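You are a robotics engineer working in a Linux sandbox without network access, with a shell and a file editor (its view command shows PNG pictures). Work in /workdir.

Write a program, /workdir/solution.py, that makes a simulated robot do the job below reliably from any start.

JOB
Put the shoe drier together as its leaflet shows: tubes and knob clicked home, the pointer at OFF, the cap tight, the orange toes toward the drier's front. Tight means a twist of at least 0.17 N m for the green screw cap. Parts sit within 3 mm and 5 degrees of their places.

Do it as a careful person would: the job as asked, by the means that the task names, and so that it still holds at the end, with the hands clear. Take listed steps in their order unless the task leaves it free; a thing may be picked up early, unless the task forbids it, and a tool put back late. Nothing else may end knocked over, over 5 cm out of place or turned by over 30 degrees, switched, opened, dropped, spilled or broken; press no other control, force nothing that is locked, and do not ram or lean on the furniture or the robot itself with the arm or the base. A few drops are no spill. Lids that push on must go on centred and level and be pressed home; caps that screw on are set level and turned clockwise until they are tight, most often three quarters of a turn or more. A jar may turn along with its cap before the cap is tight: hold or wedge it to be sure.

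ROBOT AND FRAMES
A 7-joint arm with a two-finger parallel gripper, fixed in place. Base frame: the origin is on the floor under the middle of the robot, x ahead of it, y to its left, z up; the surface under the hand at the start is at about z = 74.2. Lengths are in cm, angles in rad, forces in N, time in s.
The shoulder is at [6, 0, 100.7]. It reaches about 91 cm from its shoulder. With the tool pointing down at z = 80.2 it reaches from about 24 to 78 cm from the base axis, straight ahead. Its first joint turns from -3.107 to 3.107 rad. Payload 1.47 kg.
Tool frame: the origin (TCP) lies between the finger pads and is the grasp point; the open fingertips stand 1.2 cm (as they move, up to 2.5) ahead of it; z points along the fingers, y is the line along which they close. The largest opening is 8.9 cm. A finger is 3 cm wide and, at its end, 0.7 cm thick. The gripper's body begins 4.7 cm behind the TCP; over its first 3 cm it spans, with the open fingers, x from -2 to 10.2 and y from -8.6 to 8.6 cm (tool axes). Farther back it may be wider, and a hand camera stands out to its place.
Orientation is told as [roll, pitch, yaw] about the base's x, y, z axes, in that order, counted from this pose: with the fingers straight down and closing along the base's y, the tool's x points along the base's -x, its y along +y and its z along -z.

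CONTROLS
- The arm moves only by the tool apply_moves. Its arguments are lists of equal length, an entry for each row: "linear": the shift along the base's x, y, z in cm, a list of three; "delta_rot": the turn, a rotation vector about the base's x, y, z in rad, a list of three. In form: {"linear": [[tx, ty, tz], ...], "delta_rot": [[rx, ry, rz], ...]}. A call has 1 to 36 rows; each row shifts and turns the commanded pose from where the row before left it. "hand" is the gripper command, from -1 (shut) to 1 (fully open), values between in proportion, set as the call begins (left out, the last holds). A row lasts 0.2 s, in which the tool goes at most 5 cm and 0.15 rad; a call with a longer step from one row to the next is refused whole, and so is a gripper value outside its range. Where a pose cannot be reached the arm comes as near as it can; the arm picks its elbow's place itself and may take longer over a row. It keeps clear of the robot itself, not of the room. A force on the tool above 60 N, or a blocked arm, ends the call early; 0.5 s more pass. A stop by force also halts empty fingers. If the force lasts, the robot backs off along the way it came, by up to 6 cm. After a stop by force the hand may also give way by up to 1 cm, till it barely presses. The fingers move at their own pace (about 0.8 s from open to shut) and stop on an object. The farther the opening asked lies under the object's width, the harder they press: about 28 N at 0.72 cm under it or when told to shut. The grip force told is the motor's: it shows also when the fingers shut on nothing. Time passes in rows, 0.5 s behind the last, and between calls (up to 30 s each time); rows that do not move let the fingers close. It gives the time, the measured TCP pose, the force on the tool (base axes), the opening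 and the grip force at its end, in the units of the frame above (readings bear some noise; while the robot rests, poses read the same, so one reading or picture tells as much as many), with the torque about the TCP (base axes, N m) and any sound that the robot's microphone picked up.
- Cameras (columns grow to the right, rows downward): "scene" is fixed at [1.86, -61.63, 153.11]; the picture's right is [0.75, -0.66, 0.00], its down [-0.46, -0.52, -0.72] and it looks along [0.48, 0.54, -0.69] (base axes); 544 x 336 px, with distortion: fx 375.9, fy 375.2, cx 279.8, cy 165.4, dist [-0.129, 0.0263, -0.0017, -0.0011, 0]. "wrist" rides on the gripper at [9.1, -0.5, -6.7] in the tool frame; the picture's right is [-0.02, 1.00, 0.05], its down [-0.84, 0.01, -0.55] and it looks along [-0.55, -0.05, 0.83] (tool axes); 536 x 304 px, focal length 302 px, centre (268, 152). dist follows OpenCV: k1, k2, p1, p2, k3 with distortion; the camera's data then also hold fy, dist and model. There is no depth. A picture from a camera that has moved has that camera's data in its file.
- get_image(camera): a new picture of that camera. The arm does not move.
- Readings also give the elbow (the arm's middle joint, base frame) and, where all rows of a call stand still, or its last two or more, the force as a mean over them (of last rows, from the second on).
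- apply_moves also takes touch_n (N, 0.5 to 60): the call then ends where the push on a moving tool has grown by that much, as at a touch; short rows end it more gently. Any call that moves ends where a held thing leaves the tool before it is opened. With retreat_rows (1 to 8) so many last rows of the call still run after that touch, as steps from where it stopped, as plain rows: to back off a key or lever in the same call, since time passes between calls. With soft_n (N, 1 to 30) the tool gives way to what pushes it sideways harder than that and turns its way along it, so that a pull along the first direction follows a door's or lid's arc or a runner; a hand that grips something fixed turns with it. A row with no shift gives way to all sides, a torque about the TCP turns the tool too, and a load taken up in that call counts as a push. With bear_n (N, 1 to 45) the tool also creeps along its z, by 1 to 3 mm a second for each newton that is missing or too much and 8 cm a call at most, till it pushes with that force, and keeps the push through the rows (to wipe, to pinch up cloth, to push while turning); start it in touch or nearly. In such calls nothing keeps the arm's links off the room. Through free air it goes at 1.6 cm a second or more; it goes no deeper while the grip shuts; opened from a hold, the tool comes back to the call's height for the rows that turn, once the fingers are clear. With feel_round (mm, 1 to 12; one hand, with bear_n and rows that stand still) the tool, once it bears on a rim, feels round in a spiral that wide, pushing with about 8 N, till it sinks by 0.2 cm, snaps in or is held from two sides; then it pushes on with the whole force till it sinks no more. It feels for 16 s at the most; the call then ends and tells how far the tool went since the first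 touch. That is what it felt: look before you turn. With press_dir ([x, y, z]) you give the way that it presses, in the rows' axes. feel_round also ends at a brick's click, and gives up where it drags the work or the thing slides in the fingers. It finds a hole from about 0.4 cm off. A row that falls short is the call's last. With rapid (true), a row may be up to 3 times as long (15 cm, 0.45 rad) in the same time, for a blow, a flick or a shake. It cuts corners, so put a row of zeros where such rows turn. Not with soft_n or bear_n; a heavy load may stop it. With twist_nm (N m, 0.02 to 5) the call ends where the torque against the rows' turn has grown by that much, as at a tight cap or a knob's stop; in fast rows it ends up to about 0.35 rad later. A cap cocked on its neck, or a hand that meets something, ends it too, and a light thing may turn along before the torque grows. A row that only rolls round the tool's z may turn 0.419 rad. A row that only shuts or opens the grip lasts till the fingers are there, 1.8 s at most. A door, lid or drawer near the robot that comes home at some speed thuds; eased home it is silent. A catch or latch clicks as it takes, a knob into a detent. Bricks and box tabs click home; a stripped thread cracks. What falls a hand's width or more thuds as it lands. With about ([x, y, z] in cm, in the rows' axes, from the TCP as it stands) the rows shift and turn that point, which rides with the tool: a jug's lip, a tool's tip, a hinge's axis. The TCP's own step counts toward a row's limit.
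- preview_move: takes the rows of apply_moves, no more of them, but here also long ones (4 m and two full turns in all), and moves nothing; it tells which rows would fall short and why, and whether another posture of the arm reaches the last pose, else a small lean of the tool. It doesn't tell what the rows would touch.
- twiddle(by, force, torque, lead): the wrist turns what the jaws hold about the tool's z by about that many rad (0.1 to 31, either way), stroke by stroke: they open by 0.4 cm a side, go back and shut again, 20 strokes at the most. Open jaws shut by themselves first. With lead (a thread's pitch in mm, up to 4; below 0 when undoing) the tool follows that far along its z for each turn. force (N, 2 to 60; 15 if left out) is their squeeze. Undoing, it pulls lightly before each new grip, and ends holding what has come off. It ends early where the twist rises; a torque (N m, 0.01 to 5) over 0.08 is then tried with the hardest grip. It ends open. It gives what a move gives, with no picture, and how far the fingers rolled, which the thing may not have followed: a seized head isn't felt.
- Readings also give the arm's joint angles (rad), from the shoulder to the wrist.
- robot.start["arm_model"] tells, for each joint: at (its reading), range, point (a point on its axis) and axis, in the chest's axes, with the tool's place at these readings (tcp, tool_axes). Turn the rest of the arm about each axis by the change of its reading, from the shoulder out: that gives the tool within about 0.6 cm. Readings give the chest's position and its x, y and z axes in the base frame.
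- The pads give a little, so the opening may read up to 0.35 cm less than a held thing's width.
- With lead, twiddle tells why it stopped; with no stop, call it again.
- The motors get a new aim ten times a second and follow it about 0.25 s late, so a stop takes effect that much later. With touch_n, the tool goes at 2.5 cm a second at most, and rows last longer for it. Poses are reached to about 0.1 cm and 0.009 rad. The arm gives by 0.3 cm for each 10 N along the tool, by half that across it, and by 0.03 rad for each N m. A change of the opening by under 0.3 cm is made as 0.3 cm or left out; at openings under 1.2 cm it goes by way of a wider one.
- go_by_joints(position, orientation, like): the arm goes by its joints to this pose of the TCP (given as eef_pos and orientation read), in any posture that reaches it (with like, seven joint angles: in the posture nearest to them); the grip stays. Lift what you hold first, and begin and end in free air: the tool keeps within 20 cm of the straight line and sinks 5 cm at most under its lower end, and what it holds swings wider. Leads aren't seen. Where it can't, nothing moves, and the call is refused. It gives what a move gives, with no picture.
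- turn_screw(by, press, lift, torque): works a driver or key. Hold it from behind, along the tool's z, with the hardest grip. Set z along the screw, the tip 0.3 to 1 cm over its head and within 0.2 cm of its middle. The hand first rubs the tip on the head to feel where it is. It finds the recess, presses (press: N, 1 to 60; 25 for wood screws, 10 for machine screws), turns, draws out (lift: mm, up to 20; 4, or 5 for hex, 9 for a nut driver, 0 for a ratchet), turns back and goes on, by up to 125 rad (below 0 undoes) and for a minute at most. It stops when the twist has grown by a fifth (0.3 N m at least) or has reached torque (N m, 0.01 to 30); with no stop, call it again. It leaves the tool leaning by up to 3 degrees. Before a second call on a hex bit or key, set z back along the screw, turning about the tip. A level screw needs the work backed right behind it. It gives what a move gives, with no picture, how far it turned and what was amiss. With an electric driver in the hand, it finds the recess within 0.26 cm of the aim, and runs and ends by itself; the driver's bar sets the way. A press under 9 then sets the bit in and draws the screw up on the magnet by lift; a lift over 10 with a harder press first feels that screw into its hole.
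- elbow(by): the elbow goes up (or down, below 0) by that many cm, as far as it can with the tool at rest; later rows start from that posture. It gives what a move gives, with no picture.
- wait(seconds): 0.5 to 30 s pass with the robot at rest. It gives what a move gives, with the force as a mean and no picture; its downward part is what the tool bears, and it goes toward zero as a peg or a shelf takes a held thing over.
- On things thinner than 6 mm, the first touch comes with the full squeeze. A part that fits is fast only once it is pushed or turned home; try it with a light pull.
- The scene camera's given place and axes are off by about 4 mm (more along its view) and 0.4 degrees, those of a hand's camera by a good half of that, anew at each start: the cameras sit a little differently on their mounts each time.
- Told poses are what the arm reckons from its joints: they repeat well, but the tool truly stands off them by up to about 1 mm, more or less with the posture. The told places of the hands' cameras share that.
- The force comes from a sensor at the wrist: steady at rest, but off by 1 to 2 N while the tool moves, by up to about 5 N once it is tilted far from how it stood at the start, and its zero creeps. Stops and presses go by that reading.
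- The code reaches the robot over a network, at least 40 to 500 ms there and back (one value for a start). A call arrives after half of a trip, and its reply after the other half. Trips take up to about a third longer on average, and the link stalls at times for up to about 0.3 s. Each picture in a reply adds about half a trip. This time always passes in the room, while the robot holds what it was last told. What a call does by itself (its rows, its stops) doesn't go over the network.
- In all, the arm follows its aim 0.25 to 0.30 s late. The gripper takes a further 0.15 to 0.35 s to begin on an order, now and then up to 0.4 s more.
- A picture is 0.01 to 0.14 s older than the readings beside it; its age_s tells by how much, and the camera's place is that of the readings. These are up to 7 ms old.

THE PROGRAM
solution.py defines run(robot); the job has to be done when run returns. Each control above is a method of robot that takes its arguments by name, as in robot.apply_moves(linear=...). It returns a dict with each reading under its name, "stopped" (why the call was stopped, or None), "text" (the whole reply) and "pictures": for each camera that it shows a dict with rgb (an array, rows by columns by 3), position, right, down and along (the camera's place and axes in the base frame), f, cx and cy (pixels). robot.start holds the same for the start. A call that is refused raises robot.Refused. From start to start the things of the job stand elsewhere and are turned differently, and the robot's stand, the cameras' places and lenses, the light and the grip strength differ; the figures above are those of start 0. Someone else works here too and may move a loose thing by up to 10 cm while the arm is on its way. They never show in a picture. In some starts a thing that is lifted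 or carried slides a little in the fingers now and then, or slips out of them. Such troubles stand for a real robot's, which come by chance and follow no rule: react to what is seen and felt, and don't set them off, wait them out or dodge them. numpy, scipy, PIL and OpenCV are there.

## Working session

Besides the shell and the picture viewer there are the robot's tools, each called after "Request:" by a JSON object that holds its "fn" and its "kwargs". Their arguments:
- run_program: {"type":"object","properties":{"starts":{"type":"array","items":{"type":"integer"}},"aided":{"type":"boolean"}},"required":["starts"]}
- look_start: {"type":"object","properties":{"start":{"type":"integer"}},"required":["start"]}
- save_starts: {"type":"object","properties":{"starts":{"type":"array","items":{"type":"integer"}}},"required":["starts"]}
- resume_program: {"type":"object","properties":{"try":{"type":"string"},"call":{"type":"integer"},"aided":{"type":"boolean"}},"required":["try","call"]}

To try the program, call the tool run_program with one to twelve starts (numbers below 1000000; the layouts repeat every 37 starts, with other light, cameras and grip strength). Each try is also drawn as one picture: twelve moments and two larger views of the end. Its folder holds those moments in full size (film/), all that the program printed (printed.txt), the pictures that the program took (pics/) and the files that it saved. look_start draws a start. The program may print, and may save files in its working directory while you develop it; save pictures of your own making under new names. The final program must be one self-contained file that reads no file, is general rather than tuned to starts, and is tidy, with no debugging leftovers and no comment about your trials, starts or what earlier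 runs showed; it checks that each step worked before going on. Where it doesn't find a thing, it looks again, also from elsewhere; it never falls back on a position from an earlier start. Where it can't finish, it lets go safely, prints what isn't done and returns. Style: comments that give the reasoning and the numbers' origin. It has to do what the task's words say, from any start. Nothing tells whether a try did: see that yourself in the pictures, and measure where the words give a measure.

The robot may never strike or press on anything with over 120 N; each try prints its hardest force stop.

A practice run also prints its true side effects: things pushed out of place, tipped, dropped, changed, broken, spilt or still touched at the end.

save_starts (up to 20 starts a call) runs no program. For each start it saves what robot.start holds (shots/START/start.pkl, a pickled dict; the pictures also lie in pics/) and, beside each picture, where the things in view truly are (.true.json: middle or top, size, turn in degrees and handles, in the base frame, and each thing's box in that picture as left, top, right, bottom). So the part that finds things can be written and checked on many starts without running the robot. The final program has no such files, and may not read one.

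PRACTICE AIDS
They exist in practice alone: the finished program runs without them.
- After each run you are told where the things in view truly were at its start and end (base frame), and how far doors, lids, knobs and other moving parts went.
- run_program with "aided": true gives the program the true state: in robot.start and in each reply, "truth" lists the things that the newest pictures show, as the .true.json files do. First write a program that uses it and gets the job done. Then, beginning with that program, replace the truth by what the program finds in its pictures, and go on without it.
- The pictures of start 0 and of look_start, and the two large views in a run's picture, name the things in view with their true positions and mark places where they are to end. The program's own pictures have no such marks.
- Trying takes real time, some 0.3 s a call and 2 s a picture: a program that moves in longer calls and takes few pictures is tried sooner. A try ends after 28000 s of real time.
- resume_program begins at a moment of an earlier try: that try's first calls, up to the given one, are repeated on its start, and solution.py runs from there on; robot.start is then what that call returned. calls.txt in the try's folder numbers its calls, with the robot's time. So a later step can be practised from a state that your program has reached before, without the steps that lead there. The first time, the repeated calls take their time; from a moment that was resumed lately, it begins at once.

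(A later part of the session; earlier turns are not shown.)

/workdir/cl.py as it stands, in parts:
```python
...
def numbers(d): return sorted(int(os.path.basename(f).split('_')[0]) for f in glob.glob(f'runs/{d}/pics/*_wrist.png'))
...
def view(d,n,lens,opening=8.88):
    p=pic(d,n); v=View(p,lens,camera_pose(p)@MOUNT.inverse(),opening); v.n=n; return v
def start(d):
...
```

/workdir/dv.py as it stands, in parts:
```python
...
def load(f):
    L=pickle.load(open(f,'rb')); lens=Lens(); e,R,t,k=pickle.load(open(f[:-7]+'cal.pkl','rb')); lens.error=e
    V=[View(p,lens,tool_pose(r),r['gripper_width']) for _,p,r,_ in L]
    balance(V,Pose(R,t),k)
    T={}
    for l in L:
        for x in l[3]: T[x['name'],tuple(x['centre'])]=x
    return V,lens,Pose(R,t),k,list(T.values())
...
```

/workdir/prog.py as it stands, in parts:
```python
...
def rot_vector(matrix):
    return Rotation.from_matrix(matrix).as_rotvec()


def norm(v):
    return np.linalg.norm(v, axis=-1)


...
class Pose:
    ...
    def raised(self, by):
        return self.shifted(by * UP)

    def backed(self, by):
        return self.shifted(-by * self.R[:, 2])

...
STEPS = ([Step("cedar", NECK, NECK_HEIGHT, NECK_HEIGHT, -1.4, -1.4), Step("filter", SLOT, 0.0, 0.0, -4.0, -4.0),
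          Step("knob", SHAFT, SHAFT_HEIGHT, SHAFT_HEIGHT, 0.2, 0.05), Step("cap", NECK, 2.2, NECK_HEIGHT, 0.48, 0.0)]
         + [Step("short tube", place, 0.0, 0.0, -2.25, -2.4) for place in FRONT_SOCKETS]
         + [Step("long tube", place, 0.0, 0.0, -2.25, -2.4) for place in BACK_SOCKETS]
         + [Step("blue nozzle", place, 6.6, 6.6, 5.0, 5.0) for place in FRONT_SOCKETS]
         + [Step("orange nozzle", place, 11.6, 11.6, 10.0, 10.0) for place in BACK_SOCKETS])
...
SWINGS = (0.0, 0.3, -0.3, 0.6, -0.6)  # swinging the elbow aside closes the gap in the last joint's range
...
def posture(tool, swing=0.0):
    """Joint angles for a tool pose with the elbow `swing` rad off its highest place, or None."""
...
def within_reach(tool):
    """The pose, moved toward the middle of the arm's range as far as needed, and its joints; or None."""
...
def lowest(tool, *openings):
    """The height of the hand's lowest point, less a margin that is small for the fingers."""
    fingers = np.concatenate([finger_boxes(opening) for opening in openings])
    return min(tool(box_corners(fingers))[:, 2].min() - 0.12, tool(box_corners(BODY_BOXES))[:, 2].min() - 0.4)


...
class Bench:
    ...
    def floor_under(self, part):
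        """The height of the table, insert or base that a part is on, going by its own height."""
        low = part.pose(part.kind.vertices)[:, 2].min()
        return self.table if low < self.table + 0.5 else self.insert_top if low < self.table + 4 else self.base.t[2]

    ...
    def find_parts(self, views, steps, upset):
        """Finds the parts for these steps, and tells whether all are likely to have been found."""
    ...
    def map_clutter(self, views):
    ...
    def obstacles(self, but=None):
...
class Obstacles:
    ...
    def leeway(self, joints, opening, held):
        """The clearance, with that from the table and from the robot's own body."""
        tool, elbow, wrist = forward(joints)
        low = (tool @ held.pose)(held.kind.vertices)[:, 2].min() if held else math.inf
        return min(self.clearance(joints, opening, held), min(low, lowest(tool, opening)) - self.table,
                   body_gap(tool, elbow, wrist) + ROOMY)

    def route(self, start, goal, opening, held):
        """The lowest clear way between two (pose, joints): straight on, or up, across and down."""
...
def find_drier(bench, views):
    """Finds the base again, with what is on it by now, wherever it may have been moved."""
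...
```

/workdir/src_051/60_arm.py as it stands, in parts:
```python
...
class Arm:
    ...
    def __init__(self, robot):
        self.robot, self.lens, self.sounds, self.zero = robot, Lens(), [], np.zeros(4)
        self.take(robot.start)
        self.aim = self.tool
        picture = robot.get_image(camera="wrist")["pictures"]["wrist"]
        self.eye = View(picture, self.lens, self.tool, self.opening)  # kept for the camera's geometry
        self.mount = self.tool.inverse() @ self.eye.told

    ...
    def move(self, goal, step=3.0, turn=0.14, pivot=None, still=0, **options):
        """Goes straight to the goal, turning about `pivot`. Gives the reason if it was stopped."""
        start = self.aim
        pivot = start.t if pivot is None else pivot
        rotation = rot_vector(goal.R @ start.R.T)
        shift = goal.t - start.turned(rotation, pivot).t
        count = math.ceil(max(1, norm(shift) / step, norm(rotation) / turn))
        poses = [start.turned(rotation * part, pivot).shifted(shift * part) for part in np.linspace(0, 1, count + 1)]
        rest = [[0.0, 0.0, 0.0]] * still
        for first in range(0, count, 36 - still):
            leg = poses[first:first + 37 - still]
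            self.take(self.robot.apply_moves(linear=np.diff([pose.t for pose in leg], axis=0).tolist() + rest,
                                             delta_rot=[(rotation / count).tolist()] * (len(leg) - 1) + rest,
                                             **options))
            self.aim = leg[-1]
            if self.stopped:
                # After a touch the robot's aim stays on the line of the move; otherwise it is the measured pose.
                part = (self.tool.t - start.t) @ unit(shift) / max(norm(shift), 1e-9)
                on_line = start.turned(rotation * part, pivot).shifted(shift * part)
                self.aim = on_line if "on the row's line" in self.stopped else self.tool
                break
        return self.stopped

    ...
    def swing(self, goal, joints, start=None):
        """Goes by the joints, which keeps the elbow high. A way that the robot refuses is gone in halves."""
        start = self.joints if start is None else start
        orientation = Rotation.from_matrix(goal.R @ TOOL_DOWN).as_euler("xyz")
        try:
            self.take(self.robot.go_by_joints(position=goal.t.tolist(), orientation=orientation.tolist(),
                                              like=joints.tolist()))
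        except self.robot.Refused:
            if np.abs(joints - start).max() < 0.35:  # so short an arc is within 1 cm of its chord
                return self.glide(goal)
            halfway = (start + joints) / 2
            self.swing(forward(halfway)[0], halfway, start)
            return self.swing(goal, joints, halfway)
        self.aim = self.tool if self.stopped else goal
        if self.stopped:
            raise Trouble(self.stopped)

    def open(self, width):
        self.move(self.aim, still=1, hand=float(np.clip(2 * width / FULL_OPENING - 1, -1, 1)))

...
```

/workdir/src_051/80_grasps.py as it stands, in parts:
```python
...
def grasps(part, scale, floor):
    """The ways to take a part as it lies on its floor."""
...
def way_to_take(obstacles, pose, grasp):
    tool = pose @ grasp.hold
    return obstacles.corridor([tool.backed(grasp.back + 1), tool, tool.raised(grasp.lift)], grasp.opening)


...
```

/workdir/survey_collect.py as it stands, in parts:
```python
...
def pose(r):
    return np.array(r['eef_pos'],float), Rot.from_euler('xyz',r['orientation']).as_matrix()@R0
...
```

View /workdir/v/a.png

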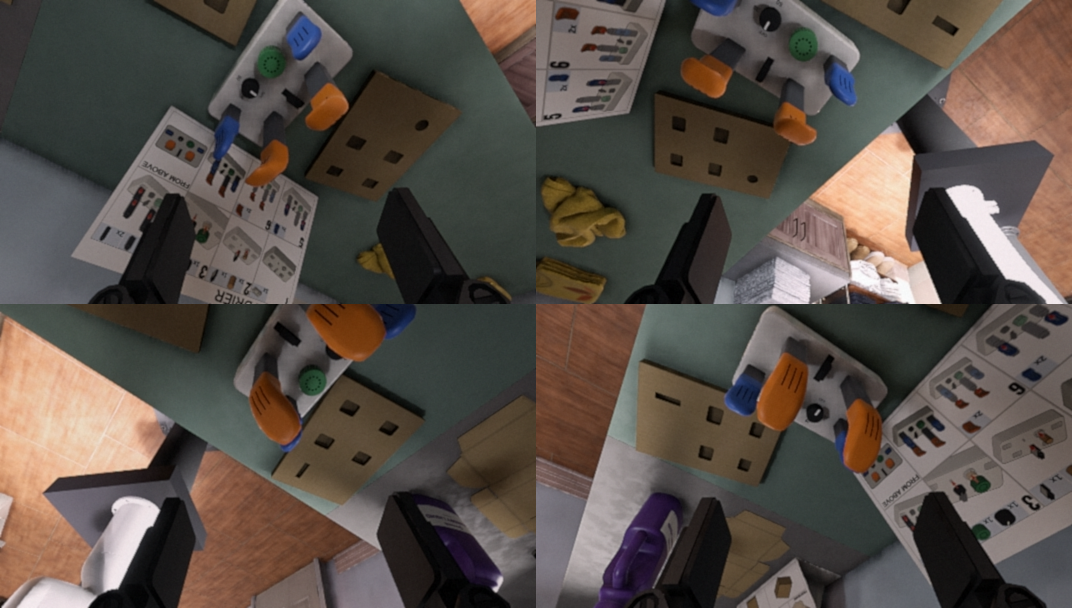

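```bash
cd /workdir && python3 - <<'E'
import glob,os,json,numpy as np
d='runs/051_start237'
F=sorted(glob.glob(d+'/pics/*_wrist.json'),key=lambda f:int(os.path.basename(f).split('_')[0]))[::-1]; C=[l.split() for l in open(d+'/calls.txt') if 'get_image' in l][::-1]
print('; '.join('%s c%s t%d z%d'%(os.path.basename(f).split('_')[0],c[0],float(c[1]),json.load(open(f))['position'][2]) for f,c in list(zip(F,C))[::-1] if 640<float(c[1])<1380))
E
awk '$2>960 && $2<1040' runs/051_start237/calls.txt | sed 's/apply_moves/a/; s/go_by_joints/J/; s/get_image/IMG/; s/ s / /' | tr '\n' ';'; echo; cat src/30_armmodel.py | sed -n '1,175p'; grep -n -A32 "^def choose" src/80_grasps.py
```

```text
433 c389 t640 z122; 435 c391 t642 z121; 437 c393 t643 z122; 439 c395 t645 z122; 441 c397 t648 z122; 443 c399 t650 z122; 445 c401 t652 z122; 447 c403 t655 z122; 450 c405 t657 z122; 452 c407 t659 z122; 454 c409 t662 z122; 456 c411 t663 z122; 458 c413 t666 z121; 460 c415 t670 z121; 462 c417 t673 z121; 464 c419 t675 z121; 466 c421 t678 z121; 470 c424 t697 z94; 482 c436 t716 z121; 484 c438 t718 z121; 486 c440 t720 z122; 488 c442 t721 z121; 490 c444 t723 z122; 492 c446 t726 z122; 494 c448 t728 z122; 496 c450 t731 z121; 499 c452 t733 z122; 501 c454 t735 z122; 503 c456 t737 z122; 505 c458 t739 z122; 507 c460 t741 z121; 509 c462 t743 z121; 511 c464 t744 z122; 513 c466 t749 z121; 515 c468 t751 z121; 517 c470 t754 z121; 519 c472 t757 z121; 523 c475 t776 z96; 526 c478 t780 z96; 529 c481 t784 z96; 532 c484 t788 z96; 537 c489 t799 z100; 542 c494 t807 z100; 545 c497 t811 z95; 548 c500 t815 z95; 554 c505 t834 z91; 567 c518 t860 z96; 570 c521 t864 z96; 573 c524 t868 z96; 577 c527 t872 z96; 580 c530 t880 z85; 596 c545 t907 z98; 599 c548 t911 z98; 602 c551 t914 z98; 606 c554 t918 z98; 609 c557 t924 z92; 616 c564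 t935 z101; 618 c566 t940 z99; 623 c571 t946 z98; 628 c576 t955 z102; 634 c581 t968 z79; 641 c588 t980 z121; 643 c590 t981 z121; 645 c592 t983 z121; 647 c594 t984 z121; 649 c596 t986 z121; 651 c598 t988 z122; 653 c600 t990 z122; 655 c602 t993 z121; 657 c604 t994 z121; 659 c606 t996 z121; 661 c608 t999 z122; 663 c610 t1001 z121; 665 c612 t1004 z121; 667 c614 t1006 z122; 669 c616 t1008 z122; 671 c618 t1012 z121; 673 c620 t1015 z121; 676 c622 t1018 z121; 678 c624 t1021 z121; 682 c628 t1038 z95; 687 c633 t1044 z95; 690 c636 t1048 z95; 693 c639 t1052 z95; 698 c644 t1071 z80; 706 c651 t1081 z122; 708 c653 t1084 z122; 710 c655 t1085 z121; 712 c657 t1087 z122; 714 c659 t1089 z122; 716 c661 t1091 z122; 718 c663 t1093 z122; 720 c665 t1095 z122; 722 c667 t1097 z121; 724 c669 t1099 z121; 726 c671 t1101 z121; 728 c673 t1104 z121; 730 c675 t1105 z122; 732 c677 t1107 z122; 734 c679 t1109 z122; 736 c681 t1113 z121; 738 c683 t1116 z121; 740 c685 t1118 z121; 742 c687 t1121 z121; 747 c691 t1138 z100; 752 c696 t1145 z100; 755 c699 t1149 z95; 758 c702 t1153 z95; 763 c707 t1171 z79; 769 c713 t1181 z122; 771 c715 t1182 z122; 773 c717 t1184 z121; 775 c719 t1185 z121; 777 c721 t1187 z121; 779 c723 t1188 z122; 781 c725 t1190 z121; 783 c727 t1192 z121; 785 c729 t1194 z121; 788 c731 t1196 z122; 790 c733 t1198 z121; 792 c735 t1200 z122; 794 c737 t1202 z122; 796 c739 t1204 z121; 798 c741 t1206 z122; 800 c743 t1210 z121; 802 c745 t1213 z121; 804 c747 t1215 z121; 806 c749 t1218 z121; 810 c753 t1236 z95; 815 c758 t1242 z100; 818 c761 t1246 z95; 821 c764 t1250 z95; 827 c769 t1267 z79; 832 c774 t1273 z79; 846 c788 t1296 z98; 849 c791 t1300 z98; 852 c794 t1304 z98; 855 c797 t1308 z98; 858 c800 t1316 z94; 865 c807 t1328 z102; 868 c809 t1333 z100; 873 c814 t1339 z100; 878 c819 t1347 z103; 883 c824 t1354 z92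; 890 c831 t1366 z106; 892 c833 t1371 z104; 897 c838 t1376 z104
577 960.9 J;578 965.3 J;579 966.8 J;580 968.4 a;581 968.6 IMG;582 970.0 a;583 971.1 a;584 973.3 J;585 974.5 J;586 976.4 a;587 980.1 J;588 980.3 IMG;589 981.6 J;590 981.8 IMG;591 983.1 J;592 983.3 IMG;593 984.7 J;594 984.9 IMG;595 986.4 J;596 986.5 IMG;597 987.9 J;598 988.1 IMG;599 990.5 J;600 990.7 IMG;601 993.0 J;602 993.1 IMG;603 994.8 J;604 994.9 IMG;605 996.6 J;606 996.8 IMG;607 999.0 J;608 999.2 IMG;609 1001.4 J;610 1001.6 IMG;611 1004.0 J;612 1004.2 IMG;613 1005.8 J;614 1006.0 IMG;615 1008.0 J;616 1008.2 IMG;617 1012.3 J;618 1012.5 IMG;619 1015.1 J;620 1015.3 IMG;621 1017.9 J;622 1018.0 IMG;623 1020.8 J;624 1021.0 IMG;625 1034.7 J;626 1036.9 J;627 1038.7 a;628 1038.9 IMG;
# ---------------------------------------------------------------------------------------------
# The arm and the hand, for planning. Link lengths are those of robot.start["arm_model"] with
# all joints turned back to zero.
# ---------------------------------------------------------------------------------------------

SHOULDER = np.array([6.0, 0.0, 100.7])
UPPER_ARM, FOREARM = np.array([5.25, 0.0, 29.3]), np.array([-7.75, 0.0, 34.25])
WRIST_TO_TCP = np.array([-7.6, 0.0, 24.68])
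FLANGE = np.diag([-1.0, -1.0, 1.0])
LONGEST_REACH = 64.2  # shoulder to wrist; fully stretched it is 64.9
# 0.1 rad inside the joints' ranges. The wrist is kept from flipping over (joint 5) and from straightening out
# (joint 6): it is singular there, and small moves would spin it.
JOINT_LOW = np.array([-2.95, -1.9, -2.95, 0.1, -2.1, 0.3, -2.95])
JOINT_HIGH = np.array([2.95, 1.9, 2.95, 2.95, 2.1, 2.6, 2.95])
POLE = np.array([-10.0, 19.0])  # it stands on the robot's own stand
POLE_BERTH, COLUMN_BERTH = 15.5, 19.0  # between axes; nearer to the pole or its own column, the robot will not go
SWINGS = (0.0, 0.3, -0.3, 0.6, -0.6)  # swinging the elbow aside closes the gap in the last joint's range
FULL_OPENING = 8.9


def azimuth(point):
    return math.atan2(point[1] - SHOULDER[1], point[0] - SHOULDER[0])


def radius(point):
    return math.hypot(point[0] - SHOULDER[0], point[1] - SHOULDER[1])


def stretch(points):
    """How far places lie outside the ring in which the hand can work at any slant."""
    return np.maximum(0, np.abs(norm(points[..., :2] - SHOULDER[:2]) - 47) - 12)


def hand_yaw(tool):
    return math.atan2(-tool.R[0, 1], tool.R[1, 1])


def polar(distance, angle, z):
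    return np.array([SHOULDER[0] + distance * math.cos(angle), distance * math.sin(angle), z])


def forward(joints):
    """The tool's pose, and the places of the elbow and the wrist."""
    upper = rot_z(joints[0]) @ rot_y(joints[1]) @ rot_z(joints[2])
    fore = upper @ rot_y(joints[3])
    hand = fore @ rot_z(joints[4]) @ rot_y(joints[5])
    elbow = SHOULDER + upper @ UPPER_ARM
    wrist = elbow + fore @ FOREARM
    return Pose(hand @ rot_z(joints[6]) @ FLANGE, wrist + hand @ WRIST_TO_TCP), elbow, wrist


def body_gap(tool, elbow, wrist):
    """How far the elbow, the wrist and the hand stay outside the berths round the robot's own body."""
    heel = tool.t - WRIST_TO_TCP[2] * tool.R[:, 2]
    to_pole = min(math.hypot(*(point[:2] - POLE)) for point in (elbow, wrist, heel, tool.t))
    return min(to_pole - POLE_BERTH, radius(heel) - COLUMN_BERTH, radius(tool.t) - COLUMN_BERTH)


def posture(tool, swing=0.0):
    """Joint angles for a tool pose with the elbow `swing` rad off its highest place, or None."""
    l1, l2 = math.hypot(*UPPER_ARM), math.hypot(*FOREARM)
    straight = math.atan2(UPPER_ARM[0], UPPER_ARM[2]) - math.atan2(FOREARM[0], FOREARM[2])
    z = tool.R[:, 2]
    on_axis = tool.t - WRIST_TO_TCP[2] * z - SHOULDER
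    fore_axis = np.array([on_axis[0], on_axis[1], 0.0])
    # The wrist lies beside the tool's axis, on the side that the forearm comes from: iterate.
    for _ in range(6):
        side = fore_axis - (fore_axis @ z) * z
        wrist = on_axis + WRIST_TO_TCP[0] * side / max(math.hypot(*side), 1e-9)
        reach = math.hypot(*wrist)
        j4 = straight + math.acos(min(1.0, max(-1.0, (reach ** 2 - l1 ** 2 - l2 ** 2) / (2 * l1 * l2))))
        folded = UPPER_ARM + rot_y(j4) @ FOREARM
        j1 = math.atan2(wrist[1], wrist[0])
        j2, j3 = math.acos(wrist[2] / reach) - math.atan2(folded[0], folded[2]), 0.0
        upper = rot_z(j1) @ rot_y(j2)
        if swing:
            upper = rot(wrist / reach * swing) @ upper
        fore = upper @ rot_y(j4)
        fore_axis = fore[:, 2]
    if reach > LONGEST_REACH or body_gap(tool, SHOULDER + upper @ UPPER_ARM, SHOULDER + wrist) < 0:
        return None
    if swing:
        s = -1.0 if upper[2, 0] > 0 else 1.0
        j1, j2 = math.atan2(s * upper[1, 2], s * upper[0, 2]), s * math.acos(upper[2, 2])
        j3 = math.atan2(s * upper[2, 1], -s * upper[2, 0])
    rest = fore.T @ tool.R @ FLANGE
    joints = np.array([j1, j2, j3, j4, math.atan2(rest[1, 2], rest[0, 2]), math.acos(min(1.0, rest[2, 2])),
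                       math.atan2(rest[2, 1], -rest[2, 0])])
    return joints if (joints >= JOINT_LOW).all() and (joints <= JOINT_HIGH).all() else None


def any_posture(tool):
    return next((joints for joints in (posture(tool, swing) for swing in SWINGS) if joints is not None), None)


def within_reach(tool):
    """The pose, moved toward the middle of the arm's range as far as needed, and its joints; or None."""
    inward = rot_z(azimuth(tool.t))[:, 0] * (-1 if radius(tool.t) > 42 else 1)
    for shift in range(0, 32, 2):
        joints = any_posture(tool.shifted(shift * inward))
        if joints is not None:
            return tool.shifted(shift * inward), joints
    return None


def tip_ahead(opening):
    """The fingertips swing on 5.5 cm links: 1.2 cm ahead of the TCP when open, up to 2.5 cm."""
    return math.sqrt(5.5 ** 2 - (3.55 - (FULL_OPENING - opening) / 2) ** 2) - 3.0


def finger_boxes(opening):
    """Low and high corners (tool frame) of boxes round each finger, which thickens toward its links."""
    tip, y = tip_ahead(opening), opening / 2
    one = np.array([[(-1.5, y, tip - 1.5), (1.5, y + 0.85, tip)],
                    [(-1.6, y, tip - 3.8), (1.6, y + 1.4, tip - 1.5)],
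                    [(-1.6, y + 0.2, tip - 5.0), (1.6, y + 2.6, tip - 3.8)],
                    [(-1.6, y + 0.3, -7.7), (1.6, y + 4.15, tip - 5.0)]])
    return np.r_[one, np.sort(one * [1, -1, 1], axis=1)]


# Palm, gripper housing with its plug, wrist, the hand camera's front and back, and the camera's rod (tool frame).
BODY_BOXES = np.array([[(-2.1, -5.0, -7.7), (2.1, 5.0, -4.7)], [(-4.0, -6.5, -15.0), (4.0, 6.5, -7.7)],
                       [(-6.0, -2.0, -15.0), (-4.0, 2.0, -10.0)], [(-5.0, -5.0, -29.0), (5.0, 5.0, -15.0)],
                       [(7.5, -2.0, -7.7), (10.3, 2.0, -5.6)], [(7.5, -2.0, -10.0), (12.0, 2.0, -7.7)],
                       [(4.0, -1.0, -15.0), (9.0, 1.0, -9.0)]])


CORNER_PICKS = np.array(list(itertools.product((0, 1), repeat=3)))


def box_corners(boxes):
    return boxes[:, CORNER_PICKS, np.arange(3)].reshape(-1, 3)


def lowest(tool, *openings):
    """The height of the hand's lowest point, less a margin that is small for the fingers."""
    fingers = np.concatenate([finger_boxes(opening) for opening in openings])
    return min(tool(box_corners(fingers))[:, 2].min() - 0.12, tool(box_corners(BODY_BOXES))[:, 2].min() - 0.4)


def segment_distance(points, a, b):
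    part = np.clip((points - a) @ (b - a) / ((b - a) @ (b - a)), 0, 1)
    return norm(points - a - part[:, None] * (b - a))


def box_distance(points, boxes):
    """Distance from each point to the nearest box, negative inside."""
    beyond = np.abs(points[:, None] - boxes.mean(1)) - (boxes[:, 1] - boxes[:, 0]) / 2
    return (norm(np.maximum(beyond, 0)) + np.minimum(beyond.max(2), 0)).min(1)


def tool_pose(reading):
    return Pose(Rotation.from_euler("xyz", reading["orientation"]).as_matrix() @ TOOL_DOWN, reading["eef_pos"])


78:def choose(options, obstacles, part, goals, joints):
79-    """The cheapest Plan whose grasp is free at the part and at one of the goals, or None.
80-
81-    goals(grasp) gives (cost, pose of the part, height from which it comes down).
82-    """
83-    best = None
84-    for grasp in options:
85-        if best and grasp.cost > best.cost:
86-            break
87-        targets = goals(grasp)
88-        pick = targets and way_to_take(obstacles, part.pose, grasp)
89-        for extra, goal, drop in targets if pick else ():
90-            cost = grasp.cost + pick[0] + extra + 0.1 * abs(pick[1][6] - joints[6])
91-            tool = goal @ grasp.hold
92-            if best and cost > best.cost:
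93-                continue
94-            place = obstacles.corridor([tool.raised(drop), tool, tool.backed(grasp.back)], grasp.width + RELEASE)
95-            if place:
96-                cost += place[0] + 0.1 * abs(pick[1][6] - place[1][6])
97-                if best is None or cost < best.cost:
98-                    best = Plan(cost, part, grasp, pick[1], goal)
99-    return best
100-
101-
102-def fitting_goals(arm, bench, step):
103-    """For choose(): the ways round in which a grasp can bring the step's part to its seat."""
104-    kind, seat = bench.kinds[step.name], bench.base @ bench.seat(step, step.stop)
105-    drop = (step.rim - step.stop) * bench.scale + HOVER
106-    turns = kind.twins if kind.two_way else [0]
107-    rims = bench.base(BASE_RIMS[0][::8] * bench.scale)
108-
109-    def goals(grasp):
110-        if (abs(grasp.lean) > (0.01 if kind.round else 0.55) or abs(grasp.hold.R[2, 1]) > 0.01
```

```bash
cd /workdir && export OMP_NUM_THREADS=1 && cat > t93.py <<'E'
from cl import *
import prog
d='051_start237'; b,V,lens,s=start(d); del V
for st in STEPS[:9]: b.fitted[st]=st.home
N=numbers(d)
for lo,hi,n in ((641,678,698),(706,742,763)):
    W=[view(d,k,lens) for k in N if lo<=k<=hi]; find_drier(b,W); b.find_parts(W,STEPS[9:],{'blue nozzle'}); b.map_clutter(W)
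    part=next(p for p in b.loose if p.kind.name=='blue nozzle'); print('part',part.pose.t,part.pose.R[:,2])
    T=view(d,n,lens).tool; print('looked from',T.t,'z',T.R[:,2],'x',T.R[:,0]); O=b.obstacles()
    G=grasps(part,b.scale,b.floor_under(part)); g=min(G,key=lambda g:10*norm(rot_vector((part.pose@g.hold).R@T.R.T))+norm(((part.pose@g.hold).backed(g.back+1).t-T.t)[:2]))
    ready=(part.pose@g.hold).backed(g.back+1); w=way_to_take(b.obstacles(but=part),part.pose,g)
    dip=part.pose(part.kind.vertices)[:,2].max()+1-lowest(ready,g.opening); ab=within_reach(ready.raised(dip))
    print('ready',ready.t,'dip',dip,'pick',w,'above',ab[0].t,ab[1])
    for h in (0,1,2,4,8,12,20,30): print(h,[None if (q:=posture(ready.raised(h),sw)) is None else q[[4,5,6]].round(2).tolist() for sw in SWINGS])
    if w:
        print('leeway',O.leeway(ab[1],g.opening,None),O.leeway(w[1],g.opening,None))
        try: print(len(O.route(ab,(ready,w[1]),g.opening,None)))
        except Trouble as e: print(e)
E
timeout 570 python3 t93.py; grep -n -A14 "^def way_to_take" src/80_grasps.py
```

```text
part [62.177 48.836 75.675] [-0.502 -0.848 -0.167]
looked from [58.927 41.711 80.332] z [ 0.399  0.487 -0.777] x [-0.363 -0.694 -0.621]
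ready [58.344 42.365 79.774] dip 0.912641430062962 pick (0.6, array([0.384, 0.873, 0.395, 1.332, 0.013, 0.346, 2.642])) above [58.344 42.365 80.686] [ 0.387  0.845  0.405  1.359 -0.018  0.344  2.685]
0 [None, [0.01, 0.35, 2.64], [1.61, 0.43, 1.49], None, [1.79, 0.65, 1.51]]
1 [None, [-0.02, 0.34, 2.69], [1.58, 0.43, 1.52], None, [1.77, 0.65, 1.53]]
2 [None, [-0.07, 0.32, 2.76], [1.55, 0.43, 1.54], None, [1.74, 0.66, 1.56]]
4 [None, None, [1.49, 0.44, 1.6], None, [1.69, 0.67, 1.6]]
8 [None, None, [1.36, 0.47, 1.72], None, [1.59, 0.69, 1.69]]
12 [None, None, [1.24, 0.5, 1.84], None, [1.49, 0.73, 1.77]]
20 [[0.61, 0.43, 2.28], [-0.01, 0.35, 2.69], [1.02, 0.61, 2.05], None, [1.3, 0.81, 1.95]]
30 [[0.43, 0.66, 2.47], [-0.02, 0.61, 2.75], [0.8, 0.79, 2.26], None, [1.1, 0.96, 2.14]]
leeway 2.0 1.8871853081095105
1
part [62.185 48.806 75.675] [-0.504 -0.848 -0.167]
looked from [58.942 41.707 80.297] z [ 0.403  0.486 -0.776] x [-0.364 -0.692 -0.623]
ready [58.342 42.34  79.774] dip 0.91264146826407 pick (np.float64(0.6579586359965947), array([0.382, 0.874, 0.395, 1.33 , 0.013, 0.347, 2.641])) above [58.342 42.34  80.686] [ 0.386  0.846  0.405  1.356 -0.017  0.346  2.684]
0 [None, [0.01, 0.35, 2.64], [1.61, 0.43, 1.49], None, [1.79, 0.65, 1.51]]
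1 [None, [-0.02, 0.34, 2.69], [1.58, 0.43, 1.52], None, [1.77, 0.65, 1.54]]
2 [None, [-0.07, 0.33, 2.76], [1.55, 0.43, 1.54], None, [1.74, 0.66, 1.56]]
4 [None, None, [1.49, 0.44, 1.6], None, [1.69, 0.67, 1.6]]
8 [None, None, [1.36, 0.47, 1.72], None, [1.59, 0.69, 1.69]]
12 [None, None, [1.24, 0.5, 1.84], None, [1.49, 0.73, 1.78]]
20 [[0.61, 0.43, 2.28], [-0.01, 0.35, 2.7], [1.02, 0.61, 2.05], None, [1.3, 0.81, 1.95]]
30 [[0.43, 0.66, 2.47], [-0.02, 0.61, 2.75], [0.8, 0.79, 2.27], None, [1.1, 0.96, 2.14]]
leeway 2.0 1.4159281920366862
1
73:def way_to_take(obstacles, pose, grasp):
74-    tool = pose @ grasp.hold
75-    return obstacles.corridor([tool.backed(grasp.back + 1), tool, tool.raised(grasp.lift)], grasp.opening)
76-
77-
78-def choose(options, obstacles, part, goals, joints):
79-    """The cheapest Plan whose grasp is free at the part and at one of the goals, or None.
80-
81-    goals(grasp) gives (cost, pose of the part, height from which it comes down).
82-    """
83-    best = None
84-    for grasp in options:
85-        if best and grasp.cost > best.cost:
86-            break
87-        targets = goals(grasp)
```

```bash
cd /workdir && cmp solution.py clean_051.py && echo "identical to tested file" && python3 -m py_compile solution.py && echo compiles && wc -l solution.py && grep -nE "open\(|pickle|np\.load|np\.save|imwrite|imread|truth|TODO|DEBUG" solution.py | head -20; grep -nE "^(import|from) " solution.py; sed -n 1,40p solution.py
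```

```text
identical to tested file
compiles
2330 solution.py
1180:    def open(self, width):
1184:        self.open(0.0)
1832:                arm.open(FULL_OPENING)
1869:            arm.open(grasp.opening)
1896:            arm.open(max(arm.opening, grasp.width) + RELEASE)
2069:        arm.open(width + RELEASE)
2088:            self.arm.open(4)
2127:            arm.open(self.grasp.opening)
2296:        arm.open(FULL_OPENING)
13:import itertools
14:import math
15:import re
16:from collections import namedtuple
18:import cv2
19:import numpy as np
20:from scipy import ndimage
21:from scipy.spatial import ConvexHull, cKDTree
22:from scipy.spatial.transform import Rotation
23:from scipy.stats import theilslopes
"""Puts the shoe drier together, in the order of its leaflet.

1. The hand camera surveys the table. Edge models of the kit are fitted to the pictures, which gives the
   base, the kit's scale and every loose part; whatever else stands about is mapped as an obstacle.
2. Each part is taken with a grasp that is free both where it stands and at its seat. Its place in the
   fingers is measured by a touch and a picture, and it is lowered into the seat under a light push.
3. The filter is pressed down. Knob and tubes are pressed until the microphone hears them snap, the knob after
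   it is turned to OFF. The cap is screwed down until the wrist feels it tight. The nozzles only sit on the tubes.
4. Every step is checked. After any trouble the hand is freed and the table surveyed anew; a part that
   has fallen over is stood up again before it is fitted.
"""

import itertools
import math
import re
from collections import namedtuple

import cv2
import numpy as np
from scipy import ndimage
from scipy.spatial import ConvexHull, cKDTree
from scipy.spatial.transform import Rotation
from scipy.stats import theilslopes

cv2.setNumThreads(1)  # processor time passes in the room, so idle worker threads only cost


class Trouble(Exception):
    """A step did not work; the text says what was seen or felt."""


# ---------------------------------------------------------------------------------------------
# Geometry (cm, rad)
# ---------------------------------------------------------------------------------------------

UP = np.array([0.0, 0.0, 1.0])
TOOL_DOWN = np.diag([-1.0, 1.0, -1.0])  # the tool's axes at roll = pitch = yaw = 0


def rot_z(angle):
```

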